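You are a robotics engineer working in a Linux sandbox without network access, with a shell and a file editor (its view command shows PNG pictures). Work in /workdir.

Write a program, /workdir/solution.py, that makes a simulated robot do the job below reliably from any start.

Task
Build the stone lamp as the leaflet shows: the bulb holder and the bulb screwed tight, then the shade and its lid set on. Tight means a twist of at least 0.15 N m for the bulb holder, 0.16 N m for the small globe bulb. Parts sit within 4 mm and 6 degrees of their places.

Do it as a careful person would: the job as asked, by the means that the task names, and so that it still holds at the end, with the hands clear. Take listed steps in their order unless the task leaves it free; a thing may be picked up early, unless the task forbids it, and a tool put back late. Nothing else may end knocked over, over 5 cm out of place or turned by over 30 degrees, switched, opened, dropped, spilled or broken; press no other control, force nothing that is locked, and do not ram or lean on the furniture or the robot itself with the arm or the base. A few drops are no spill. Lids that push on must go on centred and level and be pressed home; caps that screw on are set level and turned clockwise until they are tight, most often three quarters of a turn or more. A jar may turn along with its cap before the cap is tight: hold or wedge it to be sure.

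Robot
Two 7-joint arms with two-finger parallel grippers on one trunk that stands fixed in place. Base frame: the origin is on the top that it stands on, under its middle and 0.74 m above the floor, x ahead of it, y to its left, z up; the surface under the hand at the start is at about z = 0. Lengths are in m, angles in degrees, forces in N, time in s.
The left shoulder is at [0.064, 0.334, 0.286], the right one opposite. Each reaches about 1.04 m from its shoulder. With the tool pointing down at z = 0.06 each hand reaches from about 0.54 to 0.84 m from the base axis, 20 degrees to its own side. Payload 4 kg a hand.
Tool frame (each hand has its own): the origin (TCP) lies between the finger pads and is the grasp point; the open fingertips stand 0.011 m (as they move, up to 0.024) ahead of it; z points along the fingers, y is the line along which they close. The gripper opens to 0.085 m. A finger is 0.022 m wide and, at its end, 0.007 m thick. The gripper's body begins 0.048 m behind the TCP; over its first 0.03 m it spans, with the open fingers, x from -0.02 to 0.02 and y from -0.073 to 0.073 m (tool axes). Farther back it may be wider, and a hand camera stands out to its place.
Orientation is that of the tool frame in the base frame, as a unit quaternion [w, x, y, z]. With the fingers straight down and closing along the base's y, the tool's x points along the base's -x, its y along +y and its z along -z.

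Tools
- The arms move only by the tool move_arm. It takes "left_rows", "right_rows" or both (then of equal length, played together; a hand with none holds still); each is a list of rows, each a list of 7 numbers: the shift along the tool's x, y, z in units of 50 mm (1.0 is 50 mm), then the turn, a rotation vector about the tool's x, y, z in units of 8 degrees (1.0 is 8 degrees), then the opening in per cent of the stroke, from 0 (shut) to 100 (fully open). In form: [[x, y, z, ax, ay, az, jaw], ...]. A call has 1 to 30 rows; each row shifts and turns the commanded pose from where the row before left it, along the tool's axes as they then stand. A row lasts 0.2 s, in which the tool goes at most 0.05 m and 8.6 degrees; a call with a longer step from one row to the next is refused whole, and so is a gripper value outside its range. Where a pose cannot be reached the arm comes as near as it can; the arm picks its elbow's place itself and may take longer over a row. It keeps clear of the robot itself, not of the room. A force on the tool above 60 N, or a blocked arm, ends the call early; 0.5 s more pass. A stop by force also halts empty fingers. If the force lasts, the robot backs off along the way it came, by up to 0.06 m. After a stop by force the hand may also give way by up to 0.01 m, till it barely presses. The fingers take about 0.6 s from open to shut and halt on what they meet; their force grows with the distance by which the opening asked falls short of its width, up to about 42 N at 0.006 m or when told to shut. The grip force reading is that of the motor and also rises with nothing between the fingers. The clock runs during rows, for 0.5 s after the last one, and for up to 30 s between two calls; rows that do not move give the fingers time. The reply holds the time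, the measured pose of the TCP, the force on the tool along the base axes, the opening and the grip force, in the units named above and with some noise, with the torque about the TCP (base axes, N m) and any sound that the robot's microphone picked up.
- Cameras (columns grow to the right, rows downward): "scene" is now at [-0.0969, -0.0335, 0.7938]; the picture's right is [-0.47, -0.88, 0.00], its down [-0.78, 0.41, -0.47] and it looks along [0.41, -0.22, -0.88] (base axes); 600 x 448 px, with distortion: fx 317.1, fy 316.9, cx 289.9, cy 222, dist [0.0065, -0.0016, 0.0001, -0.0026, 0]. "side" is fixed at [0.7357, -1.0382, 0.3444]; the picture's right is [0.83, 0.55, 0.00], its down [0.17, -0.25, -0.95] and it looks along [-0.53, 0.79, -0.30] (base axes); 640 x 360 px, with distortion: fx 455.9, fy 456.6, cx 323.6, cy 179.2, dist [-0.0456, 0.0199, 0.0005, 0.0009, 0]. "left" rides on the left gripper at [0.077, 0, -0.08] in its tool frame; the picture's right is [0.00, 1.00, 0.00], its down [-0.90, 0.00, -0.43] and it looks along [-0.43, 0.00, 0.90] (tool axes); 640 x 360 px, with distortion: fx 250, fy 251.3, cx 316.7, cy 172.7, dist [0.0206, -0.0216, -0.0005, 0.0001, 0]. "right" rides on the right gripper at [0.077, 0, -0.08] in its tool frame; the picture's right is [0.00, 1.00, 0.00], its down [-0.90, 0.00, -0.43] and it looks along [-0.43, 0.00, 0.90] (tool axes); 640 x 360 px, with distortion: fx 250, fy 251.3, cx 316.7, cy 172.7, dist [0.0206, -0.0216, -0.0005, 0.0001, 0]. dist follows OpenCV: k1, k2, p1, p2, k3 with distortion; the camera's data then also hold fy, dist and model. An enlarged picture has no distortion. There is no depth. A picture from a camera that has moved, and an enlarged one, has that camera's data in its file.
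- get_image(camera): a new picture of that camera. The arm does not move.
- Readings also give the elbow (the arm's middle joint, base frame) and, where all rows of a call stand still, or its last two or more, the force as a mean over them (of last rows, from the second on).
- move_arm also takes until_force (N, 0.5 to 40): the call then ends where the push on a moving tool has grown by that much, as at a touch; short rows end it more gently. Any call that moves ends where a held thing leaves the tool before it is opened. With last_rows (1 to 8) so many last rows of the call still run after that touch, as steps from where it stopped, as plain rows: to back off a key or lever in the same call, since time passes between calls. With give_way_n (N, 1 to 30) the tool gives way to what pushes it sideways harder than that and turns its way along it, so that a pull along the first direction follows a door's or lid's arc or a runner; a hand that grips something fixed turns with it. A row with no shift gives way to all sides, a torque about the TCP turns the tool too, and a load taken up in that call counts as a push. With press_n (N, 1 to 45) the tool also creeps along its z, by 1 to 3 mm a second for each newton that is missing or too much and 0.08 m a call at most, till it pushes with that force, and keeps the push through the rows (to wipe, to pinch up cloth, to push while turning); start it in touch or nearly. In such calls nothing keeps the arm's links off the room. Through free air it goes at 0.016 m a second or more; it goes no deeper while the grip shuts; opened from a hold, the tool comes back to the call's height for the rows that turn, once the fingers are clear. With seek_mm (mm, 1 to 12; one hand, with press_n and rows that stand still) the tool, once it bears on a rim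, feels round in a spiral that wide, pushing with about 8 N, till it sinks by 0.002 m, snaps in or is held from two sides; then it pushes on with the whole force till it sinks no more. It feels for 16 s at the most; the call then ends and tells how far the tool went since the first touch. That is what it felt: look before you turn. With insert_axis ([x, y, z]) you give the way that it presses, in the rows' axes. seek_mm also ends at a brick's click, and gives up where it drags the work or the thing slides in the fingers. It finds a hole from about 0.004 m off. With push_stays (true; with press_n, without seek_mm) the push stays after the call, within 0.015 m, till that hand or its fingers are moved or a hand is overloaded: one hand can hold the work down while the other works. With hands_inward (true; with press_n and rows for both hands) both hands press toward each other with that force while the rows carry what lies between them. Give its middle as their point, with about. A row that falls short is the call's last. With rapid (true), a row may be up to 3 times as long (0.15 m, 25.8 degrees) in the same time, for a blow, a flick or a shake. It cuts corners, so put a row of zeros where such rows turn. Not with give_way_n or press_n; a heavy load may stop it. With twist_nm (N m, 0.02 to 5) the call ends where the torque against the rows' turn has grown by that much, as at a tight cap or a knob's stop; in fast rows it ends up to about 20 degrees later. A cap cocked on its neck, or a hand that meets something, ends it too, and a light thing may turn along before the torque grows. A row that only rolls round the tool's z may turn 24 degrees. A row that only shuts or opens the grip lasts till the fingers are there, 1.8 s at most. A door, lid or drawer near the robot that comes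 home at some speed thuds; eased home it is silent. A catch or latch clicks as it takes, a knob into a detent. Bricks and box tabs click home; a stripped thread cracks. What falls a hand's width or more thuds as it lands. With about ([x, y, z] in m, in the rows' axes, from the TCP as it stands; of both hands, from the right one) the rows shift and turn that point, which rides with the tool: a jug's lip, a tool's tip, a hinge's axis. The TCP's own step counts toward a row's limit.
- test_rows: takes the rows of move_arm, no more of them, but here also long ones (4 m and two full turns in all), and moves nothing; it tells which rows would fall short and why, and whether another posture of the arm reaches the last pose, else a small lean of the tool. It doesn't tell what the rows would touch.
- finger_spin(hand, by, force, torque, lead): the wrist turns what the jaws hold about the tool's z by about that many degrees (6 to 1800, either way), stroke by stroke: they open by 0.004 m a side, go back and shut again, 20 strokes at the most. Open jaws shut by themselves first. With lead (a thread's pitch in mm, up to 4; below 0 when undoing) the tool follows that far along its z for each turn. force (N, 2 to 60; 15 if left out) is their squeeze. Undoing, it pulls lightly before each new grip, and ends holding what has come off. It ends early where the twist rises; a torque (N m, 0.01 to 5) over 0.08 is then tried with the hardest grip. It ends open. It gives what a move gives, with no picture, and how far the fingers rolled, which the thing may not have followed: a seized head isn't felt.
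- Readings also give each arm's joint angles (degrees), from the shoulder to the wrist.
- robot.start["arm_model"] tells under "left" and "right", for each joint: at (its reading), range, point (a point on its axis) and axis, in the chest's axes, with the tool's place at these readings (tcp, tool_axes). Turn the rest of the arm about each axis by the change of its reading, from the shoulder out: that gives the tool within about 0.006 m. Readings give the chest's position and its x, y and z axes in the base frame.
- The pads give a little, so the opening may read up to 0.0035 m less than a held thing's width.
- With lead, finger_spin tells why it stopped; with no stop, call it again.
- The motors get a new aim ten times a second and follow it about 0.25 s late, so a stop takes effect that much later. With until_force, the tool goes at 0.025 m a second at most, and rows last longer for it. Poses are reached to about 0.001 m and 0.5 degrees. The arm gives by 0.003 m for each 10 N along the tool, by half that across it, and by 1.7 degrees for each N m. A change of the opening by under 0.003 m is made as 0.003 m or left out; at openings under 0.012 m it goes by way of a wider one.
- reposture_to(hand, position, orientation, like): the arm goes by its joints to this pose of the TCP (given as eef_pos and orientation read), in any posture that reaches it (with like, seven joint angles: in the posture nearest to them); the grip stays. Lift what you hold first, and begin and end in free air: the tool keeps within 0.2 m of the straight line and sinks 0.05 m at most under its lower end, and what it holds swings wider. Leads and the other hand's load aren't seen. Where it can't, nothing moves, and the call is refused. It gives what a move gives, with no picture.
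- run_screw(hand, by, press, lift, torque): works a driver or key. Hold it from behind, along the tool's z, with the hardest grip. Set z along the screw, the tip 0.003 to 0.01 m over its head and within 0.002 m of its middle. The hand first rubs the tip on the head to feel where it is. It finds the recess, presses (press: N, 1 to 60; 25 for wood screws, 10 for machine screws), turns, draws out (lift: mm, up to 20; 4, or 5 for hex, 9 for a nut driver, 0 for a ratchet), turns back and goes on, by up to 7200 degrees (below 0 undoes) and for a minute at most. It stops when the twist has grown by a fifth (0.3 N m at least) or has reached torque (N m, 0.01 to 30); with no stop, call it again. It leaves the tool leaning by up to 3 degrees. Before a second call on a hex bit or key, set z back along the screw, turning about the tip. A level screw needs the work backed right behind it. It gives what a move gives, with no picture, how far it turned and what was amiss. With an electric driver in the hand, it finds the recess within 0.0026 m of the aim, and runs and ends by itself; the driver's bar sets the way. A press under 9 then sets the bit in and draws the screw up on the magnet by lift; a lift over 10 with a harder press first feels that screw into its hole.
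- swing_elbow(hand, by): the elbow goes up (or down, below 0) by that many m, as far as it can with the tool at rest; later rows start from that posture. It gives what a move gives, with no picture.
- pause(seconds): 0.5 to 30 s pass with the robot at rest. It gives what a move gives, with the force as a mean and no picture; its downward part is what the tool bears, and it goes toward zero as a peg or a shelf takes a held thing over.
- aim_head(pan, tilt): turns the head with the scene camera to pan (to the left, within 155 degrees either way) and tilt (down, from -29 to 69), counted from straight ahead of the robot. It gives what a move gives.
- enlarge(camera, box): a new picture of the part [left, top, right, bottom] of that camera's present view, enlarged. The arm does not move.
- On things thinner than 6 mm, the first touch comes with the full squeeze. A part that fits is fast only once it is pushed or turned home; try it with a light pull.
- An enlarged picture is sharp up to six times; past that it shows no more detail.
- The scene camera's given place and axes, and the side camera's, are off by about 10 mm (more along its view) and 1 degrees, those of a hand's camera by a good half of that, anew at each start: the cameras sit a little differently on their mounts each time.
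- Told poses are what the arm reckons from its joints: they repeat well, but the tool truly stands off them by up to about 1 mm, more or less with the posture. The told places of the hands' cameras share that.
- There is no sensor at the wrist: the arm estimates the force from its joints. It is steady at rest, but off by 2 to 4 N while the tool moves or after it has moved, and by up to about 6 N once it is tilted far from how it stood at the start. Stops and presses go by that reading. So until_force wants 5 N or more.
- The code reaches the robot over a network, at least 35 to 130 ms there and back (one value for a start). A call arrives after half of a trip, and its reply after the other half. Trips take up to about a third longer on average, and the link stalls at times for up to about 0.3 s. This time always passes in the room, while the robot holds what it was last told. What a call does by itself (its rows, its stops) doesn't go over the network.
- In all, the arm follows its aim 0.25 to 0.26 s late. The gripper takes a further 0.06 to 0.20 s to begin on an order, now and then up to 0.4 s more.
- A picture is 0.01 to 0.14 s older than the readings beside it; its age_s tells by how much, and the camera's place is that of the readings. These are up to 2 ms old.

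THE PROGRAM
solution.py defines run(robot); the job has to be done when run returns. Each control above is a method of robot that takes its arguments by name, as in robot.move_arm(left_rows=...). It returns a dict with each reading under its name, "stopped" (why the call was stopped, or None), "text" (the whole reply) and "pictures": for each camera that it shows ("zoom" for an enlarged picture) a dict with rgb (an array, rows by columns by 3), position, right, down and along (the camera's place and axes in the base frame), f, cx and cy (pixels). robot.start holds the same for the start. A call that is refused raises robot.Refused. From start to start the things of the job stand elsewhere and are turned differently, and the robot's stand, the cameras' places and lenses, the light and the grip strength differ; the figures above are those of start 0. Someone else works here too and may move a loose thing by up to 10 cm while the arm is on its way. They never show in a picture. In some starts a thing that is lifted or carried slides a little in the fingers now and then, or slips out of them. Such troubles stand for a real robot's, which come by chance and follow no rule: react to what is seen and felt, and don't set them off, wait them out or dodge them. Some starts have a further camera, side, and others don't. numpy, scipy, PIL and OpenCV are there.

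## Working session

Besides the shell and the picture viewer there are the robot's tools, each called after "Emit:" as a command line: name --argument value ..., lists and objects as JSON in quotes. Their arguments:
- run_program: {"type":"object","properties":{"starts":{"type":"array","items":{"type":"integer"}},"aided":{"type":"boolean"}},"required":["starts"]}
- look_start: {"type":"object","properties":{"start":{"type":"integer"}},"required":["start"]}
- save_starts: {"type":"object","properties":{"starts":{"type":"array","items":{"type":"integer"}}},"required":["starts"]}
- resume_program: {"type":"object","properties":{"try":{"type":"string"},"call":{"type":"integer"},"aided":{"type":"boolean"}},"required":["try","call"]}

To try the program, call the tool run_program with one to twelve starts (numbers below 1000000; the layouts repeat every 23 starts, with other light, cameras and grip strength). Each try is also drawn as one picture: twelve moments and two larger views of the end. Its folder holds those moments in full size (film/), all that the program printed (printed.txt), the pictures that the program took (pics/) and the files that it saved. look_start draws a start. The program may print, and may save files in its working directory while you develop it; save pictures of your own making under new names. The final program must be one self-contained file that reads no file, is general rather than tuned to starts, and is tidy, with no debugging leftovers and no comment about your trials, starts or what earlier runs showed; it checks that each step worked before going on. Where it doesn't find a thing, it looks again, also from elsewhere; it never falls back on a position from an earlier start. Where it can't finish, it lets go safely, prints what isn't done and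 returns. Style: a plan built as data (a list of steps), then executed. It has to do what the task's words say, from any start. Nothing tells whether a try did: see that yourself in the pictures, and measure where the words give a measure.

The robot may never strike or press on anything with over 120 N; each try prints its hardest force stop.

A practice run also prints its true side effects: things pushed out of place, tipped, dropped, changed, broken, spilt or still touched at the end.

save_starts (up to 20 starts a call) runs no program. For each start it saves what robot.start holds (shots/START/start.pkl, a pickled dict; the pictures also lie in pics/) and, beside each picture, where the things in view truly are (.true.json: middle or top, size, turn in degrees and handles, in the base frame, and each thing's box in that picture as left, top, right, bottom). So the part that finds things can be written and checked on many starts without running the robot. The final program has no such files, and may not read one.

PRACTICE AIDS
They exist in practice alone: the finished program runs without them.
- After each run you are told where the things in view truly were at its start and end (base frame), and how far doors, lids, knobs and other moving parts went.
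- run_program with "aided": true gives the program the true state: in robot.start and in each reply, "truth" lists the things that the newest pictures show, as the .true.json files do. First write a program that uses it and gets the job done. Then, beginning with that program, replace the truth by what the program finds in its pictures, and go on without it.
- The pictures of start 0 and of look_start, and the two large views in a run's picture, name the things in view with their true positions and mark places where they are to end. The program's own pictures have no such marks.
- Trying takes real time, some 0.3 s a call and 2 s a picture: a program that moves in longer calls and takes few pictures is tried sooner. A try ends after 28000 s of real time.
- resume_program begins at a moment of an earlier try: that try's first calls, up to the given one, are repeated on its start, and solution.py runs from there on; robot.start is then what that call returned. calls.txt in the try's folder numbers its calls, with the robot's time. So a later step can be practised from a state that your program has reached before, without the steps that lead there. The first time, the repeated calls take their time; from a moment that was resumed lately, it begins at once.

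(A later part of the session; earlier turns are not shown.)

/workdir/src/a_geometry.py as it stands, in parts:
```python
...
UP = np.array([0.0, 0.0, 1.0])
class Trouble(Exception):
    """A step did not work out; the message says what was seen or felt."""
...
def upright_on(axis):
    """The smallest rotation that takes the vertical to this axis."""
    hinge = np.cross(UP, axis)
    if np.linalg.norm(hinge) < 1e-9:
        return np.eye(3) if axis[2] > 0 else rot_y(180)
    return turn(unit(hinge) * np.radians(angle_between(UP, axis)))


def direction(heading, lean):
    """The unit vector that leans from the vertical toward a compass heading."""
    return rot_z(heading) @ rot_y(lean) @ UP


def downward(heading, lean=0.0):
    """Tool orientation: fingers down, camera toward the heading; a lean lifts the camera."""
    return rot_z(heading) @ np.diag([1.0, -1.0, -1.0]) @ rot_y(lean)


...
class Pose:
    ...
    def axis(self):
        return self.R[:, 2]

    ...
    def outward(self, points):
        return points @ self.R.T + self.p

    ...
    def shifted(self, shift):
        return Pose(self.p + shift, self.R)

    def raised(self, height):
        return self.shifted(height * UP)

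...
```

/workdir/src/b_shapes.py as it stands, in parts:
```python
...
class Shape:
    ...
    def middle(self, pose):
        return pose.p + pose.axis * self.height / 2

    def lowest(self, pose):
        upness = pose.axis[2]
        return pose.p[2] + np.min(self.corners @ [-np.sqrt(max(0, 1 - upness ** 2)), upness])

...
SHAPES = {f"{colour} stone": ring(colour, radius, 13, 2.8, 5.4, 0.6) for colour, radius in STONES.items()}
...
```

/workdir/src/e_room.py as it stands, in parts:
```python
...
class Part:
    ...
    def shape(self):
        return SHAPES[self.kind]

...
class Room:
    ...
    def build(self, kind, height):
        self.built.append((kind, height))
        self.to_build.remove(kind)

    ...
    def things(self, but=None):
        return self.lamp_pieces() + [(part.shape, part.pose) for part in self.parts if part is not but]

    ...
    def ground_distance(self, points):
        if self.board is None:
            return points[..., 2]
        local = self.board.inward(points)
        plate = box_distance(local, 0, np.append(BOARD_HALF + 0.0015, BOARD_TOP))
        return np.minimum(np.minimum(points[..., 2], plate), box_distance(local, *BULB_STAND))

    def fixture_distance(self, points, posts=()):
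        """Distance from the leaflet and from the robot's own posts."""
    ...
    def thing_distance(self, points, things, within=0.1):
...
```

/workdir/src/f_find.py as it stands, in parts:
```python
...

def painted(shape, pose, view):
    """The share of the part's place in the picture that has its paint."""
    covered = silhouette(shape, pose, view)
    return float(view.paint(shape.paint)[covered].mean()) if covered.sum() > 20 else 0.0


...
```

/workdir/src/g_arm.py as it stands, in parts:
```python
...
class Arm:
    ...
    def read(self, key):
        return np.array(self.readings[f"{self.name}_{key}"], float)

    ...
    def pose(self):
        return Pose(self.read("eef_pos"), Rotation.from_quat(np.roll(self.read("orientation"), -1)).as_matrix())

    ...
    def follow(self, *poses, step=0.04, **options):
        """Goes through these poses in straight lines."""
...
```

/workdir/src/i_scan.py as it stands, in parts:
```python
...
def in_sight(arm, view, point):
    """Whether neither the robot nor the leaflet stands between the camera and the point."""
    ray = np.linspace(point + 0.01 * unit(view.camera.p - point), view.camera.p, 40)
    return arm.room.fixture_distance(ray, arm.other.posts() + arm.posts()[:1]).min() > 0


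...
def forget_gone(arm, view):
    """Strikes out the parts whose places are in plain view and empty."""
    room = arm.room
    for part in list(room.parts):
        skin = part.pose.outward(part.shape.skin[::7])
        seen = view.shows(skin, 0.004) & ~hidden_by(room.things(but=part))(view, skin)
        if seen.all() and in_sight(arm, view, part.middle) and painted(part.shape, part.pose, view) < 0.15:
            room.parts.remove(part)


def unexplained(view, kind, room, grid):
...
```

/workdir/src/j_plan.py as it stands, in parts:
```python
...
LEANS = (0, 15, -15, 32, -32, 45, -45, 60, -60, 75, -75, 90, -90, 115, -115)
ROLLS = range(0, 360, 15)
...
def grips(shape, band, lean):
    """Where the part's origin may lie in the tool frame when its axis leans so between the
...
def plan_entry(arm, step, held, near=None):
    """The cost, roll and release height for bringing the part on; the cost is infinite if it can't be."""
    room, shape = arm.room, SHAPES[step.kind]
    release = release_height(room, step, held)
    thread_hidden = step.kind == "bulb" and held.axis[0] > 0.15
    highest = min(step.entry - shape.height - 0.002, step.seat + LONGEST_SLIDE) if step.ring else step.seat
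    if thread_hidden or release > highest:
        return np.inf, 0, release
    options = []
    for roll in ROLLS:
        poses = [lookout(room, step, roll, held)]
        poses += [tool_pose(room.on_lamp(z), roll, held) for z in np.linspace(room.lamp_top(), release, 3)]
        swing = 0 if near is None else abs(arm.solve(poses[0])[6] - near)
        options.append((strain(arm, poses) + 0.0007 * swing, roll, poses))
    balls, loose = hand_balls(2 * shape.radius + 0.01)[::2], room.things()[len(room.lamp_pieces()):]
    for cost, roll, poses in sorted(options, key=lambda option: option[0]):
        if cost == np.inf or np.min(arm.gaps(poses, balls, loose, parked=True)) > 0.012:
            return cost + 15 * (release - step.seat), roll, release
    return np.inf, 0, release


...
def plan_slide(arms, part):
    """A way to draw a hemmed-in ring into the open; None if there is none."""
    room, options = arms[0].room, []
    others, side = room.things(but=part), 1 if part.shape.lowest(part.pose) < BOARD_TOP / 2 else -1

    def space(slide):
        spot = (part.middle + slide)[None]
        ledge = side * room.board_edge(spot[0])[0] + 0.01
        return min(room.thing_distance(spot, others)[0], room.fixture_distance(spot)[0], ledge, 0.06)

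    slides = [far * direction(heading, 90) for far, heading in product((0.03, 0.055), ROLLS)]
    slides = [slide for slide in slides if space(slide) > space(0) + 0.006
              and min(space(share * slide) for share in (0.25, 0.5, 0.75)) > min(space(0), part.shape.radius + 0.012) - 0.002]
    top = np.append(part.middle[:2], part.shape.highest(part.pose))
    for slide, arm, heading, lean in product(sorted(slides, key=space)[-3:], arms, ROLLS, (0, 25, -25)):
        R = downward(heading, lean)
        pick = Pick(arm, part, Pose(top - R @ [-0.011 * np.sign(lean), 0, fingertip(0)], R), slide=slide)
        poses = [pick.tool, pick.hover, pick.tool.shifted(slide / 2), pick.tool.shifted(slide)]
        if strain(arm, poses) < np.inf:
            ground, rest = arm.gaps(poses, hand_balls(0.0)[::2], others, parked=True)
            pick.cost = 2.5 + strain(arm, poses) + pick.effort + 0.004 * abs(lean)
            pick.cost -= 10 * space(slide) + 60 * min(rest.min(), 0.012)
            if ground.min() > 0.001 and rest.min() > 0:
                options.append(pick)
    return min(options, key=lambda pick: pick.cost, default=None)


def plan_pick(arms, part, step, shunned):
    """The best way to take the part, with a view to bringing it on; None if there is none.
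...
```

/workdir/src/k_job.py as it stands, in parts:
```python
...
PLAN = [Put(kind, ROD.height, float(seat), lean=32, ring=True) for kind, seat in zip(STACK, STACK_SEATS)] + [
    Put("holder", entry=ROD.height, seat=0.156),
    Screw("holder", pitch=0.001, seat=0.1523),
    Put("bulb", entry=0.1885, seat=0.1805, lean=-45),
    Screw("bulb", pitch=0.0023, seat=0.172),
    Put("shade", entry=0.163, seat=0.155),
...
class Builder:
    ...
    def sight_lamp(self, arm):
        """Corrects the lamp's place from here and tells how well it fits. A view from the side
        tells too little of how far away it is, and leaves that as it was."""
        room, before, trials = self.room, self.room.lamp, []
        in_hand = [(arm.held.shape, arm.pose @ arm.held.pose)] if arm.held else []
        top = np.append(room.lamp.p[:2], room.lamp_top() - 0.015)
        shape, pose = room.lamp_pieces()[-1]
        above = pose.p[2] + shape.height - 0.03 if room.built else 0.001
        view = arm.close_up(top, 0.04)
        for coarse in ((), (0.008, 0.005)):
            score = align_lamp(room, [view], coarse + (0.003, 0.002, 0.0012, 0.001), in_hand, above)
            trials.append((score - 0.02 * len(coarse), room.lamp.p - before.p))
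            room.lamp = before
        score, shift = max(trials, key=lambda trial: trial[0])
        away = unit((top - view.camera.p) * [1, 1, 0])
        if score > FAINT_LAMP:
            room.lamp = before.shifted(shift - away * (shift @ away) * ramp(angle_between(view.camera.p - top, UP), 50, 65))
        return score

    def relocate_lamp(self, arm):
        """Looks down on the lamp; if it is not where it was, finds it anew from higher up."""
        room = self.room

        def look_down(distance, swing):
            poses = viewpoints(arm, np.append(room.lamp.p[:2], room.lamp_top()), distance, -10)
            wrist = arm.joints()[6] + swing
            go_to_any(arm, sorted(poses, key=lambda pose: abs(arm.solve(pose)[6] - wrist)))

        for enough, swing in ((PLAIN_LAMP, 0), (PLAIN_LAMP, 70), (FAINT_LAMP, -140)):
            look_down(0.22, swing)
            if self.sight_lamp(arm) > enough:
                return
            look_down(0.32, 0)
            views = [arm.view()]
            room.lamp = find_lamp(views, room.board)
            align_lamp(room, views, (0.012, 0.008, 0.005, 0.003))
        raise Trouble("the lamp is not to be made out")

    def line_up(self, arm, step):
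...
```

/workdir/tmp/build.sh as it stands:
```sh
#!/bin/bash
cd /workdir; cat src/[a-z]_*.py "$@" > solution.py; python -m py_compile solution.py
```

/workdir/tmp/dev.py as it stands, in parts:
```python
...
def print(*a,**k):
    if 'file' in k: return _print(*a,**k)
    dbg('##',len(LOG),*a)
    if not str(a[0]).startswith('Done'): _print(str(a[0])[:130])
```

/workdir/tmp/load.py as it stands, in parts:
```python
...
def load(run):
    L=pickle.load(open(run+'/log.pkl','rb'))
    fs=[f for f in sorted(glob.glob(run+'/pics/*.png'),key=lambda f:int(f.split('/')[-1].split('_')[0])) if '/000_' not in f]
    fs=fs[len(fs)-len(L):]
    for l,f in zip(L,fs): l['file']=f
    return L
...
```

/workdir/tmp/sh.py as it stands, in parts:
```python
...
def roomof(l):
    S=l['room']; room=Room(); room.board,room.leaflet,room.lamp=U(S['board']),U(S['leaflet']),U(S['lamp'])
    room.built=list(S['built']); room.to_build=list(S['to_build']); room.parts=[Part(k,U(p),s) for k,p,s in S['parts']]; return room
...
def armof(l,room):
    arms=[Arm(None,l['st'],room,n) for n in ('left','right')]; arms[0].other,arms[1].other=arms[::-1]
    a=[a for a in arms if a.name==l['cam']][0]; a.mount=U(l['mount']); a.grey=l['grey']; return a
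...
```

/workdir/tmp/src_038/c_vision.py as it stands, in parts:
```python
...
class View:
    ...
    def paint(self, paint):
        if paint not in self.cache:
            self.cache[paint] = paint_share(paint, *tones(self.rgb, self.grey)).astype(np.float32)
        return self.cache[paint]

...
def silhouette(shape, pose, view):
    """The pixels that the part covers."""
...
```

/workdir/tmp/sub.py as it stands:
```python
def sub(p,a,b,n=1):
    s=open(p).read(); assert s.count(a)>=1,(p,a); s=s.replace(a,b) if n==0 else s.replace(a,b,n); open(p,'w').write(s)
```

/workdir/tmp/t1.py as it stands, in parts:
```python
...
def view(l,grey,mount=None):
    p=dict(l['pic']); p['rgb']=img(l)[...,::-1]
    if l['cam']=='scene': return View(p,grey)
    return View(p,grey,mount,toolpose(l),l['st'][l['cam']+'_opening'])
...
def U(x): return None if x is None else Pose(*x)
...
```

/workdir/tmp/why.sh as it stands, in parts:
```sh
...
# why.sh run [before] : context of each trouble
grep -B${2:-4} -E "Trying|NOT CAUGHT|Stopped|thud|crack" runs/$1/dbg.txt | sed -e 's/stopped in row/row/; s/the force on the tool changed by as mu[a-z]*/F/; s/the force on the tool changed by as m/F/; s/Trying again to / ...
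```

```bash
cd /workdir && for s in 0 2 15; do echo "== $s"; cut -c1-200 runs/040_start$s/dbg.txt | sed -e 's/stopped in row/row/; s/the force on the tool changed by as mu[a-z]*/F/' | tail -22; done; cat tmp/sh.py
```

```text
== 0
survey 60 missing [] sha67 yel52 hol67 whi52 gre66 red63 blu65 pur57 spa64 spa57 spa62 spa54 bul43 lid66 spa48
0 holder right pic 61 at [302.5, -453.7, 30.1] tilt 0 score 0.55 lean -15.0 slant 15 cost 0.34 space 21.7 slack 16 err [0.5, 0.3, 0.1] tilt 0/0
   grip pic 62  open 27.5 moved [-0.3, 0.4, 0.6] lean -14.4 err [-0.4, -0.5, -0.4] tilt 1/0
   lamp pic 63 moved [0.0, 0.1] score 0.46 err [0.2, 0.3]
   ! right move_arm [] 135.4 None thud [318.1, 35.4, 232.4] 
## 64 Trying again to put the holder on: TEST drop over red stone r=249.
   inspect pic 68 not on the lamp ['m0.01 off3.6 dz3.2 tilt17.3', 'm-0.04 off6.8 dz5.7 tilt6.7', 'm-0.05 off0.4 dz-0.0 tilt2.3']
## 107 Stopped put the holder on the holder is nowhere to be seen
== 2
   lamp pic 74 moved [0.4, 0.7] score 0.37 err [-1.2, 0.8]
   ! left finger_spin ['hand', 'by', 'force', 'torque', 'lead'] 328.5 the twist at the wrist rose to the torque asked for  [245.0, 285.1, 200.5] 2.0
 0.07 0.08 0.02 0.06 0.41 0.33 0.42 0.44 0.35   ! left move_arm [] 406.4 row 1 (left hand): the held thing left the tool; the comman  [245.6, 285.1, 198.5] 
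 0.43   ! left move_arm [] 419.6 row 1 (left hand): the held thing left the tool; the comman  [245.1, 285.4, 198.5] 
 0.40 0.39   lamp pic 75 moved [0.8, -0.1] score 0.37 err [-0.4, 0.7]
   inspect pic 76 seated ['m0.39 off1.5 dz-1.4 tilt0.4']
## 77 Done screw the holder tight
1 bulb left pic 78 at [224.5, -25.9, 32.2] tilt 103 score 0.42 lean -75.0 slant 28 cost 0.61 space 47.5 slack 16 err [0.5, 1.1, 1.2] tilt 103/98
   lamp pic 79 moved [-0.3, -0.2] score 0.33 err [-0.7, 0.5]
   grip pic 80  open 32.3 moved [0.2, -1.3, 2.1] lean -73.9 err [-1.7, 0.7, 1.1] tilt 1/5
   lamp pic 81 moved [-0.5, 0.1] score 0.24 err [-1.2, 0.6]
   ! left move_arm [] 478.0 None thud [361.8, 244.9, 267.8] 
## 82 Trying again to put the bulb on: TEST drop over spacer r=125.
   inspect pic 89 not on the lamp ['m0.01 off8.2 dz7.3 tilt1.6', 'm-0.04 off3.0 dz2.5 tilt9.8', 'm-0.07 off2.8 dz1.4 tilt3.1']
## 92 Trying again to put the bulb on: it is not on the lamp.
## 92 Trying again to put the bulb on: no hand can get at the bulb.
## 96 Trying again to put the bulb on: no hand can get at the bulb.
## 98 Trying again to put the bulb on: no hand can get at the bulb.
## 100 Trying again to put the bulb on: no hand can get at the bulb.
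## 102 Trying again to put the bulb on: no hand can get at the bulb.
## 104 Trying again to put the bulb on: no hand can get at the bulb.
## 106 Stopped put the bulb on it did not work in several attempts
== 15
## 118 Trying again to put the shade on: the lamp is not to be made out.
   ! right move_arm ['until_force'] 857.8 row 15 (right hand): F  [378.0, -10.2, 82.9] 
   release z 0.2 F [-1.  -0.9  3.2]
2 shade left pic 123 at [370.9, -8.8, 51.0] tilt 0 score 0.52 lean 0.0 slant 0 cost 0.12 space 47.7 slack 30 err [-1.1, 1.2, 0.0] tilt 0/180
   grip pic 124  open 58.1 moved [-1.8, -1.5, 1.1] lean 0.5 err [-2.2, 1.3, -1.1] tilt 0/180
   lamp pic 125 moved [-1.1, 2.9] score 0.79 err [-0.5, 1.0]
   ! left move_arm ['until_force'] 895.8 row 21 (left hand): F  [248.5, 84.3, 241.2] 
   release z 152.8 F [-6.  -1.9  7.3]
   inspect pic 126 seated ['m0.62 off1.0 dz-0.9 tilt0.2']
## 127 Done put the shade on
3 lid right pic 128 at [252.4, -27.4, 26.0] tilt 0 score 0.6 lean 0.0 slant 0 cost 0.41 space 14.8 slack 14 err [0.4, -1.4, -0.0] tilt 0/0
   grip pic 129  open 15.5 moved [0.8, 0.1, 0.9] lean 0.3 err [-0.3, -0.5, -0.3] tilt 1/1
   lamp pic 130 moved [1.6, -1.4] score 0.51 err [1.1, 0.6]
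   ! right move_arm [] 952.6 None thud [238.2, 238.7, 306.9] 
## 131 Trying again to put the lid on: TEST drop over blue stone r=155.
## 133 Trying again to put the lid on: no hand can get at the lid.
## 135 Trying again to put the lid on: no hand can get at the lid.
## 137 Trying again to put the lid on: no hand can get at the lid.
## 139 Trying again to put the lid on: no hand can get at the lid.
## 141 Trying again to put the lid on: no hand can get at the lid.
## 143 Trying again to put the lid on: no hand can get at the lid.
## 145 Stopped put the lid on it did not work in several attempts
exec(open('tmp/t1.py').read())
def roomof(l):
    S=l['room']; room=Room(); room.board,room.leaflet,room.lamp=U(S['board']),U(S['leaflet']),U(S['lamp'])
    room.built=list(S['built']); room.to_build=list(S['to_build']); room.parts=[Part(k,U(p),s) for k,p,s in S['parts']]; return room
def lv(l): return view(l,l['grey'],U(l['mount']))
def armof(l,room):
    arms=[Arm(None,l['st'],room,n) for n in ('left','right')]; arms[0].other,arms[1].other=arms[::-1]
    a=[a for a in arms if a.name==l['cam']][0]; a.mount=U(l['mount']); a.grey=l['grey']; return a
if __name__=='__main__':
    L=load('runs/'+sys.argv[1]); ims=[]
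    for i in sys.argv[3:]:
        raw=i.endswith('r'); i=int(i.strip('r')); l=L[i]; v=lv(l); nx=L[min(i+1,len(L)-1)]; room=roomof(nx); im=np.clip(v.rgb[...,::-1]*1.2,0,255).astype('u1').copy()
        T=room.things()+([(SHAPES[nx['held'][0]],toolpose(l)@U(nx['held'][1]))] if nx['held'] and l['held'] else [])
        for s,p in ([] if raw else T):
            P,A,O=s.lines(p.inward(v.camera.p),s.radius/8); P=p.outward(P); k=v.shows(P)&~hidden_by([t for t in T if t[1] is not p or t[0] is not s])(v,P)
            for q,o in zip(v.project(P)[k],O[k]): cv2.circle(im,(int(round(q[0]*16)),int(round(q[1]*16))),16,((0,255,0) if o else (255,0,255)),-1,cv2.LINE_AA,4)
        cv2.putText(im,f"{i} {l['by'][0]} {l['tag']}",(4,16),0,.6,(0,255,255),1); ims.append(cv2.resize(im,None,fx=.75,fy=.75,interpolation=cv2.INTER_AREA))
    sheet(ims,int(sys.argv[2]))
```

```bash
cd /workdir && python - <<'E'
exec(open('tmp/sh.py').read().split("if __name__")[0])
L=load('runs/040_start0')
for i in range(64,107):
    l=L[i]; T=l['truth']; T=T['things'] if isinstance(T,dict) else T
    h=[x for x in T or [] if 'holder' in x['name']]
    print(i,l['by'][0],l['cam'],h and (np.round(h[0]['centre'],3).tolist(),h[0].get('tilt')), end=' | ')
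E
python tmp/sh.py 040_start0 3 64r 65r 69r 70r 71r 72r
```

```text
64 scan right ([0.316, 0.033, 0.043], 0) | 65 examine right ([0.316, 0.033, 0.043], 0) | 66 inspect right ([0.316, 0.033, 0.043], 0) | 67 inspect right ([0.316, 0.033, 0.043], 0) | 68 inspect right ([0.316, 0.033, 0.043], 0) | 69 scan right ([0.316, 0.033, 0.043], 0) | 70 examine right ([0.316, 0.033, 0.043], 0) | 71 examine right ([0.316, 0.033, 0.043], 0) | 72 scan right ([0.316, 0.033, 0.043], 0) | 73 scan left ([0.316, 0.033, 0.043], 0) | 74 scan right ([0.316, 0.033, 0.043], 0) | 75 examine right ([0.316, 0.033, 0.043], 0) | 76 scan left ([0.316, 0.033, 0.043], 0) | 77 examine left ([0.316, 0.033, 0.043], 0) | 78 scan left ([0.316, 0.033, 0.043], 0) | 79 scan right ([0.316, 0.033, 0.043], 0) | 80 scan right ([0.316, 0.033, 0.043], 0) | 81 examine right ([0.316, 0.033, 0.043], 0) | 82 scan right ([0.316, 0.033, 0.043], 0) | 83 scan right ([0.316, 0.033, 0.043], 0) | 84 examine right ([0.316, 0.033, 0.043], 0) | 85 scan left ([0.316, 0.033, 0.043], 0) | 86 scan right ([0.316, 0.033, 0.043], 0) | 87 examine right ([0.316, 0.033, 0.043], 0) | 88 scan left ([0.316, 0.033, 0.043], 0) | 89 examine left ([0.316, 0.033, 0.043], 0) | 90 scan left ([0.316, 0.033, 0.043], 0) | 91 scan right ([0.316, 0.033, 0.043], 0) | 92 examine right ([0.316, 0.033, 0.043], 0) | 93 examine right ([0.316, 0.033, 0.043], 0) | 94 scan right ([0.316, 0.033, 0.043], 0) | 95 scan right ([0.316, 0.033, 0.043], 0) | 96 scan right ([0.316, 0.033, 0.043], 0) | 97 examine right ([0.316, 0.033, 0.043], 0) | 98 scan left ([0.316, 0.033, 0.043], 0) | 99 scan right ([0.316, 0.033, 0.043], 0) | 100 examine right ([0.316, 0.033, 0.043], 0) | 101 scan left ([0.316, 0.033, 0.043], 0) | 102 examine left ([0.316, 0.033, 0.043], 0) | 103 scan left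 ([0.316, 0.033, 0.043], 0) | 104 scan right ([0.316, 0.033, 0.043], 0) | 105 scan right ([0.316, 0.033, 0.043], 0) | 106 examine right ([0.316, 0.033, 0.043], 0) | 
```

View /workdir/tmp/a.png

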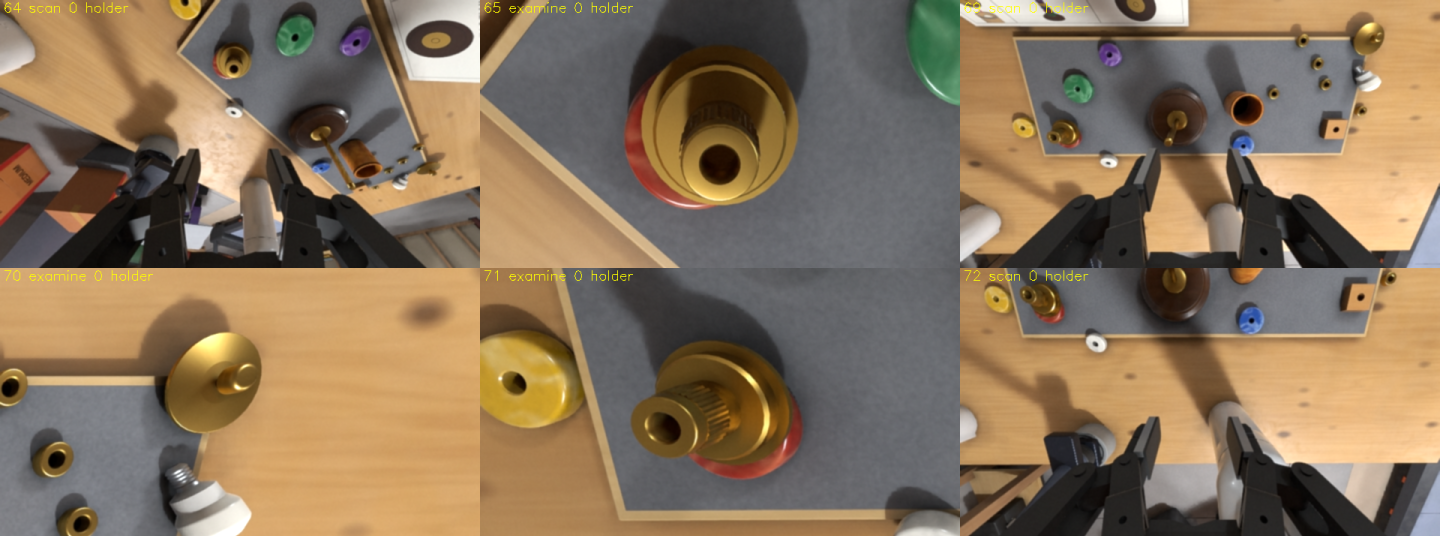

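```bash
cd /workdir && cat > tmp/t50.py <<'E'
exec(open('tmp/sh.py').read().split("if __name__")[0])
L=load('runs/'+sys.argv[1])
prev=None
for i in range(int(sys.argv[2]),min(len(L),int(sys.argv[3]))):
    l=L[i]; cur={(k,tuple(np.round(SHAPES[k].middle(U(p))*1e3).astype(int).tolist()),round(U(p).tilt),round(s,2)) for k,p,s in l['room']['parts']}
    if prev is not None and cur!=prev: print(i-1,L[i-1]['by'][0],'-',prev-cur,'+',cur-prev)
    prev=cur
E
python tmp/t50.py 040_start0 63 80; echo; python tmp/t50.py 040_start2 80 106; echo;  python tmp/t50.py 040_start15 130 146; echo; python tmp/t50.py 040_start6 80 100
```

```text
64 scan - {('red stone', (305, 36, 19), 0, 0.63)} + set()
65 examine - {('lid', (504, -594, 26), 0, 0.66)} + {('lid', (316, 34, 26), 179, 0.44)}
70 examine - {('lid', (316, 34, 26), 179, 0.44)} + {('lid', (504, -594, 26), 0, 0.72)}
71 examine - {('lid', (504, -594, 26), 0, 0.72)} + {('lid', (317, 29, 26), 179, 0.3)}
75 examine - {('lid', (317, 29, 26), 179, 0.3)} + {('lid', (504, -594, 26), 0, 0.7)}
77 examine - {('lid', (504, -594, 26), 0, 0.7)} + {('lid', (315, 35, 26), 179, 0.31)}

93 examine - set() + {('bulb', (334, 273, 33), 106, 0.31)}
95 examine - {('bulb', (334, 273, 33), 106, 0.31)} + set()

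131 scan - {('blue stone', (230, 240, 19), 0, 0.62)} + set()
```

```bash
cd /workdir && cat tmp/dry.py; cat tmp/t1.py | head -30; nproc
```

```text
# kinematic dry run on the saved layouts: dry.py seed starts...
exec(open('tmp/t1.py').read())
import json,glob,pickle,builtins,multiprocessing as mp
np.set_printoptions(suppress=True,linewidth=200)
class Fake:
    class Refused(Exception): pass
    def __init__(s,start): s.start=start; s.b=None; s.rows=0; s.low=1
    def put(s,arm,P):
        q=arm.solve(P); old=(arm.signs*arm.read('joint angles'))[6]; q[6]+=360*np.round((old-q[6])/360)
        return {arm.name+'_eef_pos':P.p,arm.name+'_orientation':np.roll(Rotation.from_matrix(P.R).as_quat(),1),arm.name+'_joint angles':q*arm.signs}
    def move_arm(s,left_rows=None,right_rows=None,**o):
        arm=s.b.arms[0 if left_rows else 1]; P=arm.pose; r={}
        for row in left_rows or right_rows:
            N=P@Pose(np.array(row[:3])*.05,turn(np.radians(np.array(row[3:6])*8))); s.rows+=1
            if arm.slack(N)<-9: s.notes.append(f'limit{arm.slack(N):.0f}'); break
            P=N; arm.readings.update(s.put(arm,P))
        return {'stopped':None,arm.name+'_opening':max(row[6]*.00085,s.width)}
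    def reposture_to(s,hand,position,orientation,like=None):
        arm=s.b.arms[hand=='right']; arm.readings[hand+'_joint angles']=np.zeros(7); return s.put(arm,Pose(np.array(position),downward(0)))
def layout(n,seed):
    seen={}
    for f in sorted(glob.glob(f'shots/{n}/pics/*.true.json')):
        for t in json.load(open(f))['things']: seen[(t['name'],tuple(t['centre']))]=t
    return list(seen.values()),pickle.load(open(f'shots/{n}/start.pkl','rb'))
def one(a):
    n,seed=a; rng=np.random.default_rng(seed*100+n); T,start=layout(n,seed); robot=Fake(start); b=robot.b=Builder(robot); room=b.room; robot.notes=out=[]; robot.width=0
    lf=[t for t in T if 'leaflet' in t['name']]; base=[t for t in T if 'base' in t['name']]
    G=np.array([t['centre'] for t in T if kind(t['name']) in SHAPES]); 
    lx,ly,_=lf[0]['centre'] if lf else (.53,.1,0); bx=.38 if lx>.58 else .28
    flat=[(np.array(t['centre']),t['foot_top_z'][0]>.006) for t in T if kind(t['name']) in SHAPES and t['tilt'] in(0,180)]
    def cons(bx,by): return sum((np.abs(c[:2]-[bx,by])<BOARD_HALF).all()==on for c,on in flat)-.1*abs(by-np.mean([G[:,1].max(),G[:,1].min()]))-5*(np.hypot(*(G[:,:2]-[bx-.035,by+.035]).T).min()<.07)
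    bx,by=max(product([bx] if lf else (.28,.38),[-.25,-.15,-.05,0,.05,.15,.25]),key=lambda a:cons(*a))
    if not lf: lx,ly=bx+.25,by+.23
    room.board=Pose(np.array([bx,by,0])); room.lamp=Pose(np.array([bx-.035,by+.035,.012])); room.leaflet=Pose(np.array([lx-.095,ly,0]))
    for t in T:
        k=kind(t['name'])
        if k not in SHAPES: continue
        c=np.array(t['centre']); sh=SHAPES[k]; tilt=t['tilt'] if t['tilt']<=90 or not sh.flips else 180-t['tilt']
        if seed>=100 and k in('shade','holder','lid'):
            tilt=sh.lying[0]
            for _ in range(300):
                c=room.board.outward(np.append(rng.uniform(-1,1,2)*(BOARD_HALF-.04),.03)); P=Pose(c,upright_on(direction(rng.uniform(0,360),tilt))); P=P.shifted(c-sh.middle(P)); P=P.raised(.012-sh.lowest(P))
                if room.thing_distance(P.outward(sh.skin),room.things()).min()>.02: break
            room.parts.append(Part(k,P,.5)); continue
        if seed>=100 and k in STACK: continue
        for _ in range(200):
            ax=direction(room.board_edge(c)[1] if tilt<60 else rng.uniform(0,360),tilt); P=Pose(c-ax*sh.height/2,upright_on(ax))
            if tilt<60 or room.ground_distance(P.outward(sh.skin)).min()>-.002: break
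        P=P.raised(max(0,-room.ground_distance(P.outward(sh.skin)).min())); room.parts.append(Part(k,P,.5))
    g=globals(); LAST=[]
    def _scan(arm):
        for p in room.parts:
            if p.score==0:
                t=p.pose.tilt; out.append(f'[{t:.0f}]'); t=min([0]*(p.kind!='bulb')+list(p.shape.lying)+[180]*p.shape.flips,key=lambda s:abs(s-t)*(1.3 if s==0 and p.kind not in('lid','holder') else .8 if s==0 else 1)); c=p.middle
                P=Pose(c,upright_on(direction(np.degrees(np.arctan2(*p.pose.axis[1::-1])),t%180))); P=P.shifted(c-p.shape.middle(P)); p.pose=P.raised(.012-p.shape.lowest(P)); p.score=.5
        if LAST and LAST[0].slide is not None and LAST[0].part not in room.parts: p=LAST.pop(); room.parts.append(Part(p.part.kind,p.part.pose.shifted(p.slide),.5))
    g.setdefault('OAIM',Builder.aim)
    def aim(s,*a): LAST[:]=[OAIM(s,*a)]; return LAST[0]
    Builder.aim=aim; g['scan']=_scan; g['align_fixtures']=lambda *a,**k:None
    g['examine']=lambda arm,kind,point:min(room.loose(kind),key=lambda p:np.linalg.norm(p.middle-point))
    g['print']=lambda m:out.append(m.replace('Trying again to put the ','')[:75])
    Builder.check_grip=lambda s,arm,**k:True; Builder.sight_lamp=lambda s,arm:.5; Arm.close_up=lambda *a:None; Builder.search=lambda s,k,count=1:len(room.loose(k))>=count
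    def close_on(s,arm,kind,held,width): robot.width=width; arm.set_jaws(0); arm.held=Part(kind,held); out.append(f"{kind[:2]}{arm.name[0].upper()}{np.degrees(np.arctan2(held.axis[0],-held.axis[2])):.0f}")
    Builder.close_on=close_on
    def lower(s,arm,step,roll,release): arm.follow(tool_pose(room.on_lamp(room.lamp_top()),roll,arm.held.pose),tool_pose(room.on_lamp(release),roll,arm.held.pose)); return True
    Builder.lower=lower
    def inspect(s):
        arm=s.busy; shape,place=room.lamp_pieces()[-1]; lean=-20 if room.built[-1][0] in STACK else -50
        poses=[p for d in (.21,.27) for p in viewpoints(arm,shape.middle(place),d,lean)]; w=arm.joints()[6]
        if not go_to_any(arm,sorted(poses,key=lambda p:abs(arm.solve(p)[6]-w)//20)): out.append('NOVIEW')
        return SEATED
    Builder.inspect=inspect
    Builder.turn_home=lambda s,step:s.rise(s.grip_from_above(step.kind)) or True
    old=Arm.detour
    def detour(s,*a):
        t=time.time(); r=old(s,*a); out.append(f"<{len(r) if r else 'FAIL'},{time.time()-t:.0f}s>"); return r
    Arm.detour=detour; t0=time.time()
    b.spread(bx+.09,by,.22,.38)
    for st in PLAN:
        try:
            if isinstance(st,Put) and not room.loose(st.kind): room.build(st.kind,st.seat); continue
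            (b.put if isinstance(st,Put) else b.screw)(st)
        except Trouble as e: out.append(f'STOP {st}: {e}'); break
    b.withdraw(); Arm.detour=old
    if QUIET: out=[o for k,o in enumerate(out) if len(o)>7 or o[0]=='<' or 'NOV' in o or 'lim' in o or k+1<len(out) and len(out[k+1])>7]
    return f'{n} b{bx},{by} {time.time()-t0:.0f}s r{robot.rows} '+' '.join(out)
QUIET=sys.argv[1][-1]=='q'
if __name__=='__main__':
    with mp.Pool(2) as P:
        for o in P.imap(one,[(int(n),int(sys.argv[1].strip('q'))) for n in (sys.argv[2:] or range(23))]): builtins.print(o[:700],flush=True)
import sys,time; sys.path.insert(0,'tmp')
from load import load,img
for f in ('a_geometry','b_shapes','c_vision','d_hand','e_room','f_find','g_arm','h_survey','i_scan','j_plan','k_job'): exec(open(f'src/{f}.py').read())
def things(l):
    T=l['truth']; return T['things'] if isinstance(T,dict) else T
def kind(n): return {'brass spacer':'spacer','bulb holder':'holder','small globe bulb':'bulb','amber lamp shade':'shade','brass shade lid':'lid','lamp base':'base'}.get(n,n.replace(' disc',''))
def toolpose(l):
    h=l['cam']; q=l['st'][h+'_orientation']; return Pose(np.array(l['st'][h+'_eef_pos']),Rotation.from_quat([*q[1:],q[0]]).as_matrix())
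def view(l,grey,mount=None):
    p=dict(l['pic']); p['rgb']=img(l)[...,::-1]
    if l['cam']=='scene': return View(p,grey)
    return View(p,grey,mount,toolpose(l),l['st'][l['cam']+'_opening'])
def greyof(L,h):
    l=[l for l in L if l['tag']=='tile' and l['cam']==h]
    px=np.vstack([img(k)[::4,::4,::-1].reshape(-1,3) for k in l]).astype(float)
    lg=np.log(px+6); m=(np.abs(lg[:,0]-lg[:,2])<.2)&(px[:,1]>55)&(px[:,1]<150)
    return np.median(px[m],0)
def draw(v,shape,pose,im=None,col=None):
    im=np.clip(v.rgb[...,::-1]*1.2,0,255).astype('u1').copy() if im is None else im
    P,A,O=shape.lines(pose.inward(v.camera.p),shape.radius/10); P=pose.outward(P); s=v.shows(P)
    for q,o in zip(v.project(P)[s],O[s]): cv2.circle(im,(int(round(q[0]*16)),int(round(q[1]*16))),20,col or ((0,255,0) if o else (255,0,255)),-1,cv2.LINE_AA,4)
    return im
def sheet(ims,cols,out='tmp/a.png'):
    while len(ims)%cols: ims.append(ims[0]*0)
    cv2.imwrite(out,np.vstack([np.hstack(ims[i:i+cols]) for i in range(0,len(ims),cols)]))
import pickle
def U(x): return None if x is None else Pose(*x)
def state(run,name='state.pkl'):
    S=pickle.load(open(f'{run}/{name}','rb')); room=Room(); room.board,room.leaflet,room.lamp=U(S['board']),U(S['leaflet']),U(S['lamp'])
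    room.built=S['built']; room.parts=[Part(k,U(p),s) for k,p,s in S['parts']]
2
```

```bash
cd /workdir && cat > tmp/t51.py <<'E'
# feasibility of picks for parts fallen near the lamp or the leaflet
exec(open('tmp/sh.py').read().split("if __name__")[0])
import multiprocessing as mp
LS=[load('runs/'+r)[59] for r in ('040_start0','040_start2','040_start8','040_start15')]
CASES=[(1,0),(1,90),(9,0),(9,90),(0,0),(8,0),(8,90),(11,0),(11,116),(13,75),(13,97),(15,0),(15,90),(16,0),(16,140),(16,180)]
def scene(k,tilt,seed,where):
    rng=np.random.default_rng(seed); l=LS[seed%4]; room=roomof(l); room.parts=[]; room.built=[]; room.to_build=[s.kind for s in PLAN if isinstance(s,Put)]
    for s in PLAN[:k]:
        if isinstance(s,Put): room.build(s.kind,s.seat)
    a=armof(l,room); step=PLAN[k]; sh=SHAPES[step.kind]
    for _ in range(3000):
        P=Pose(np.zeros(3),upright_on(direction(rng.uniform(0,360),tilt)))
        if where=='near': c=room.lamp.p+rng.uniform(.06,.12)*direction(rng.uniform(0,360),90); fl=.012
        elif where=='foot': c=room.lamp.p+rng.uniform(.03,.054)*direction(rng.uniform(0,360),90); fl=.035
        else: c=room.leaflet.outward(np.array([rng.uniform(-.05,0),rng.uniform(-.2,.2),0])); fl=0
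        P=P.shifted(c-sh.middle(P)); P=P.raised(fl-sh.lowest(P)); S=P.outward(sh.skin)
        g=min(room.thing_distance(S,room.things()).min(),room.fixture_distance(S).min())
        if -.001<g<.012 and room.ground_distance(S).min()>-.001: break
    else: return None
    room.parts=[Part(step.kind,P,.5)]
    return room,[a,a.other],step
def one(job):
    k,tilt,where=job; o=[]
    for seed in range(8):
        s=scene(k,tilt,seed,where)
        if s is None: o.append('-'); continue
        p=plan_pick(s[1],s[0].parts[0],s[2],[])
        o.append('NONE' if p is None else 'slide' if p.slide is not None else f'{p.cost:.1f}')
    return f'{where} {PLAN[k].kind} {tilt}: '+' '.join(o)
if __name__=='__main__':
    with mp.Pool(2) as P:
        for o in P.imap(one,[(k,t,w) for w in sys.argv[1:] for k,t in CASES]): print(o,flush=True)
E
time python tmp/t51.py near foot leaf
```

```text
near spacer 0: slide NONE slide 2.1 2.0 NONE 2.1 slide
near spacer 90: slide NONE 2.8 slide slide NONE slide slide
near spacer 0: slide NONE slide slide 2.0 NONE slide slide
near spacer 90: slide NONE 2.1 slide slide NONE slide slide
near green stone 0: slide 5.6 2.2 1.2 1.0 1.9 slide 0.9
near purple stone 0: 1.2 slide 1.0 0.9 1.0 1.0 slide 1.2
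near purple stone 90: 1.3 slide 1.2 slide 1.3 3.1 2.3 slide
near holder 0: 0.4 1.0 0.5 0.4 0.4 0.8 0.8 0.3
near holder 116: 1.6 6.8 6.3 6.4 1.6 1.7 6.4 7.1
near bulb 75: 1.0 2.0 1.0 1.0 0.9 0.4 1.2 1.2
near bulb 97: 1.2 2.6 1.4 1.4 0.8 0.7 1.7 1.3
near shade 0: 0.5 1.1 0.5 0.3 0.5 0.7 0.4 0.3
near shade 90: 1.3 1.3 1.5 1.0 1.2 1.3 1.1 1.1
near lid 0: 0.7 1.6 0.7 0.7 0.8 0.9 0.8 0.6
near lid 140: NONE NONE NONE NONE 6.9 6.7 7.0 NONE
near lid 180: NONE NONE NONE NONE NONE NONE NONE NONE
foot spacer 0: 2.1 slide slide NONE slide slide 2.2 1.9
foot spacer 90: slide slide slide slide slide slide slide slide
foot spacer 0: 1.9 2.1 NONE NONE 3.4 slide slide 1.9
foot spacer 90: slide slide NONE NONE NONE slide slide slide
foot green stone 0: 1.3 1.9 2.4 1.4 1.2 slide slide 1.1
foot purple stone 0: 1.2 1.6 1.6 1.2 1.0 slide slide 1.1
foot purple stone 90: slide slide NONE slide 1.3 slide slide slide
foot holder 0: 0.9 0.8 1.2 1.0 0.8 0.8 NONE 0.8
foot holder 116: NONE NONE NONE NONE NONE NONE NONE NONE
Still running in the background as job /tmp/bash_jobs.1000/b5e9d20f7b86 (pid 10403).
```

```bash
cd /workdir && sleep 200; cat /tmp/bash_jobs.1000/b5e9d20f7b86/stdout | tail -23; for s in 8 19; do grep -A32 "TEST drop over lamp r=\(29\|66\)" runs/040_start$s/dbg.txt | cut -c1-170 | sed -e 's/stopped in row/row/; s/the force on the tool changed by as mu[a-z]*/F/' | head -22; echo; done
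```

```text
foot purple stone 90: slide slide NONE slide 1.3 slide slide slide
foot holder 0: 0.9 0.8 1.2 1.0 0.8 0.8 NONE 0.8
foot holder 116: NONE NONE NONE NONE NONE NONE NONE NONE
foot bulb 75: 1.0 NONE NONE NONE NONE NONE NONE 0.9
foot bulb 97: 1.1 NONE NONE NONE NONE NONE NONE 1.0
foot shade 0: - - - - - - - -
foot shade 90: - - - - - - - -
foot lid 0: - - - - - - - -
foot lid 140: NONE NONE NONE NONE NONE NONE NONE NONE
foot lid 180: NONE NONE NONE NONE NONE NONE NONE NONE
leaf spacer 0: slide 2.0 1.5 2.2 1.2 slide slide slide
leaf spacer 90: 2.3 slide slide slide slide slide slide slide
leaf spacer 0: slide 1.3 1.2 1.5 1.2 slide slide 1.4
leaf spacer 90: 2.3 slide slide slide slide slide slide slide
leaf green stone 0: 0.9 1.8 1.2 1.3 slide slide 1.2 slide
leaf purple stone 0: 0.8 0.9 1.8 slide 0.8 1.1 0.9 1.4
leaf purple stone 90: 1.3 2.4 1.2 2.0 1.4 2.2 slide slide
leaf holder 0: 0.3 0.5 0.4 0.4 0.4 0.6 0.4 0.4
leaf holder 116: 1.4 1.9 1.5 6.5 6.5 6.0 2.1 1.4
leaf bulb 75: 0.4 1.4 0.6 0.9 1.2 1.4 0.9 0.6
leaf bulb 97: 0.7 1.6 0.8 1.0 1.5 1.8 NONE 0.8
leaf shade 0: 0.3 0.4 0.3 0.3 0.3 0.4 0.3 0.3
leaf shade 90: 1.1 1.3 1.1 1.1 1.0 1.4 1.3 1.1
## 113 Trying again to put the shade on: TEST drop over lamp r=29.
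2 shade left pic 116 at [161.7, -4.6, 40.9] tilt 90 score 0.23 lean -60.0 slant 41 cost 1.06 space 49.0 slack 17 err [-9.3, -6.6, -13.1] tilt 90/90
   lamp pic 117 moved [0.0, 0.0] score 0.0 err [-0.1, 0.3]
   lamp pic 119 moved [0.0, 0.0] score 0.0 err [33.3, 27.5]
   lamp pic 121 moved [0.0, 0.0] score 0.04 err [58.0, -126.5]
## 123 Trying again to put the shade on: the lamp is not to be made out.
   ! left move_arm ['until_force'] 939.7 row 12 (left hand): F  [370.5, 0.6, 90.3] 
   release z 15.9 F [-0.2 -2.2  0.8]
2 shade right pic 126 at [369.2, 4.8, 51.0] tilt 0 score 0.55 lean 0.0 slant 0 cost 0.12 space 41.3 slack 29 err [-0.8, -0.2, 0.0] tilt 0/0
   grip pic 127  open 58.0 moved [-0.9, 0.3, 1.0] lean 0.6 err [0.2, 0.4, -0.3] tilt 1/1
   lamp pic 128 moved [0.0, 0.0] score 0.09 err [55.0, -123.3]
   lamp pic 129 moved [0.0, 0.0] score 0.11 err [55.0, -123.3]
   lamp pic 131 moved [0.9, -0.2] score 0.58 err [-0.3, -0.1]
   grip pic 132  open 58.0 moved [0.5, 0.1, -0.2] lean 0.3 err [0.2, -0.1, -0.1] tilt 1/1
   lamp pic 133 moved [0.1, -0.1] score 0.83 err [-0.2, -0.2]
   ! right move_arm ['until_force'] 988.9 row 22 (right hand): F  [245.5, -215.1, 236.0] 
   release z 155.3 F [-2.  -0.6  0.7]
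   inspect pic 134 seated ['m0.59 off1.1 dz-0.9 tilt0.7']
## 135 Done put the shade on
3 lid right pic 136 at [336.8, -478.7, 26.0] tilt 0 score 0.59 lean 0.0 slant 0 cost 0.51 space 49.0 slack 9 err [-0.2, -0.7, -0.0] tilt 0/0
   grip pic 137  open 15.5 moved [-1.6, -0.0, 0.9] lean 0.4 err [0.1, 0.6, -0.1] tilt 0/0
   lamp pic 138 moved [0.3, -0.1] score 0.53 err [0.1, -0.2]

## 114 Trying again to put the shade on: TEST drop over lamp r=66.
2 shade right pic 135 at [232.6, 332.0, 40.9] tilt 90 score 0.4 lean -90.0 slant 15 cost 1.36 space 15.9 slack 32 err [-0.4, -0.0, -0.1] tilt 90/90
   lamp pic 136 moved [0.0, 0.0] score 0.07 err [-0.6, 0.4]
   lamp pic 138 moved [0.0, 0.0] score 0.05 err [-1.0, 0.0]
   lamp pic 140 moved [0.0, 0.0] score 0.0 err [-0.9, 0.1]
## 142 Trying again to put the shade on: the lamp is not to be made out.
   ! right move_arm ['until_force'] 814.8 row 14 (right hand): F  [189.1, -10.0, 78.9] 
   release z 16.1 F [-0.6  0.7  1.3]
2 shade right pic 146 at [212.7, -9.4, 51.0] tilt 0 score 0.45 lean 0.0 slant 0 cost 0.16 space 49.0 slack 19 err [-0.3, 0.6, 0.0] tilt 0/180
   grip pic 147  open 57.9 moved [0.2, -0.6, -1.2] lean 0.1 err [0.4, 0.2, 0.9] tilt 0/180
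   lamp pic 148 moved [-0.2, 0.3] score 0.74 err [-0.5, 0.2]
   ! right move_arm ['until_force'] 854.8 row 22 (right hand): F  [246.7, 185.3, 235.6] 
   release z 156.5 F [-1.8 -0.7  0.4]
   inspect pic 149 seated ['m0.55 off0.9 dz0.0 tilt0.5']
## 150 Done put the shade on
3 lid left pic 151 at [278.9, -246.0, 14.1] tilt 0 score 0.59 lean 0.0 slant 0 cost 0.42 space 29.1 slack 36 err [1.9, -0.0, 0.1] tilt 0/0
   grip pic 152  open 16.0 moved [-1.1, 0.8, 0.2] lean -0.0 err [2.0, 0.4, 0.3] tilt 0/1
   lamp pic 153 moved [2.5, -0.7] score 0.57 err [1.9, -0.6]
   ! left move_arm [] 893.8 None thud [210.4, 171.9, 305.5] 
## 154 Trying again to put the lid on: TEST drop over lamp r=40.
3 lid right pic 157 at [158.2, 156.6, 26.1] tilt 0 score 0.65 lean 0.0 slant 0 cost 0.62 space 8.8 slack 30 err [0.2, 0.6, 0.1] tilt 0/0
   grip pic 158  open 15.7 moved [1.1, 0.2, -0.3] lean -0.5 err [0.4, 1.0, 0.0] tilt 0/0
```

```bash
cd /workdir && cat > tmp/e1.py <<'E'
exec(open('tmp/sub.py').read())
sub('src/j_plan.py','''    thread_hidden = step.kind == "bulb" and held.axis[0] > 0.15
''','''    blinds_camera = held.outward(shape.skin)[:, 0].max() > 0.052
    thread_hidden = step.kind == "bulb" and held.axis[0] > 0.15
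''')
sub('src/j_plan.py','if thread_hidden or release > highest:','if blinds_camera or thread_hidden or release > highest:')
sub('src/j_plan.py','arms, ROLLS, (0, 25, -25)):','arms, ROLLS, (0, 25, -25, 45, -45)):')
sub('src/k_job.py','''        """Looks down on the lamp; if it is not where it was, finds it anew from higher up."""
        room = self.room
''','''        """Looks down on the lamp; if it is not where it was, finds it anew from higher up."""
        room, before = self.room, self.room.lamp
''')
sub('src/k_job.py','''            look_down(0.32, 0)
            views = [arm.view()]
''','''            room.lamp = before
            look_down(0.32, 0)
            views = [arm.view()]
''')
sub('src/k_job.py','''        raise Trouble("the lamp is not to be made out")
''','''        room.lamp = before
        raise Trouble("the lamp is not to be made out")
''')
sub('src/i_scan.py','''        if seen.all() and in_sight(arm, view, part.middle) and painted(part.shape, part.pose, view) < 0.15:
            room.parts.remove(part)
''','''        if seen.all() and in_sight(arm, view, part.middle) and painted(part.shape, part.pose, view) < 0.15:
            if not any(painted(part.shape, part.pose, view, SHAPES[due].paint) > 0.5 for due in room.to_build[:1]):
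                room.parts.remove(part)
''')
sub('src/i_scan.py','"""Strikes out the parts whose places are in plain view and empty."""','"""Strikes out the parts whose places are in plain view and empty, not just covered by the part that is due."""')
sub('src/f_find.py','''def painted(shape, pose, view):
    """The share of the part's place in the picture that has its paint."""
    covered = silhouette(shape, pose, view)
    return float(view.paint(shape.paint)[covered].mean())''','''def painted(shape, pose, view, paint=None):
    """The share of the part's place in the picture that has its own paint, or the given one."""
    covered = silhouette(shape, pose, view)
    return float(view.paint(paint or shape.paint)[covered].mean())''')
E
python tmp/e1.py; python - <<'E'
exec(open('tmp/t1.py').read())
for k in ('bulb','holder','shade','lid','green stone'):
    sh=SHAPES[k]; o=[]
    for lean in sorted(LEANS):
        O,C=grips(sh,sh.band,lean)
        if len(O): x=[Pose(p,downward(0,lean).T).outward(sh.skin)[:,0].max()*1e3 for p in O[:60]]; o.append(f'{lean}:{x[0]:.0f}-{max(x):.0f}')
    print(k,*o)
E
sed -i 's/for k,t in CASES\]/for k,t in CASES[:int(os.environ.get("N",99))]]/; s/^import multiprocessing as mp/import os,multiprocessing as mp/' tmp/t51.py; time N=4 python tmp/t51.py near foot
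```

```text
bulb -115:38-40 -90:42-43 -75:41-42 -60:37-39 -45:31-33 -32:25-27 -15:18-19 0:16-18 15:18-19 32:17-19 45:16-19 60:17-18 75:16-18 90:16-18 115:17-18
holder -115:42-47 -90:25-31 -75:33-38 -60:38-44 -45:40-46 -32:40-46 -15:35-41 0:29-34 15:23-27 32:15-20 45:15-18 60:14-16 75:13-14 90:11-11 115:8-8
shade -115:66-74 -90:54-69 -75:73-74 -60:68-74 -45:65-68 -32:59-60 -15:44-47 0:29-30 15:32-34 32:32-36 45:31-37 60:29-35 75:17-31 90:9-24 115:29-35
lid -90:27-33 -75:32-37 -60:36-40 -45:37-41 -32:33-40 -15:32-39 0:29-35 15:24-32 32:17-23 45:6-11 60:3-5 75:3-3 90:1-1
green stone -115:17-19 -90:7-8 -75:13-15 -60:19-21 -45:24-25 -32:27-28 -15:29-30 0:29-30 15:29-30 32:27-28 45:24-25 60:19-21 75:13-15 90:7-8 115:17-19
near spacer 0: slide slide slide 2.1 2.0 NONE 2.1 slide
near spacer 90: slide slide 2.8 slide slide NONE slide slide
near spacer 0: slide slide slide slide 2.0 NONE slide slide
near spacer 90: slide slide 2.1 slide slide NONE slide slide
foot spacer 0: 2.1 slide slide slide slide slide 2.2 1.9
foot spacer 90: slide slide slide slide slide slide slide slide
foot spacer 0: 1.9 2.1 slide NONE slide slide slide 1.9
foot spacer 90: slide slide NONE NONE slide slide slide slide
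real	5m23.431s
user	9m36.123s
sys	0m1.555s
```

```bash
cd /workdir && cat > tmp/x11.py <<'E'

def run(robot):
    b=Builder(robot); arm=b.arms[1]
    arm.follow(Pose(np.array([.47,-.55,.25]),downward(0,-40)))
    p=arm.pose
    try:
        arm.follow(p.shifted([0,.02,0]),step=.004,press_n=7,insert_axis=(p.R.T@-UP).tolist())
        print((arm.pose.p-p.p).round(4), arm.readings['text'][:300])
    except robot.Refused as e: print('REFUSED',e)
E
tmp/build.sh tmp/x11.py
```

```text
(no output)
```

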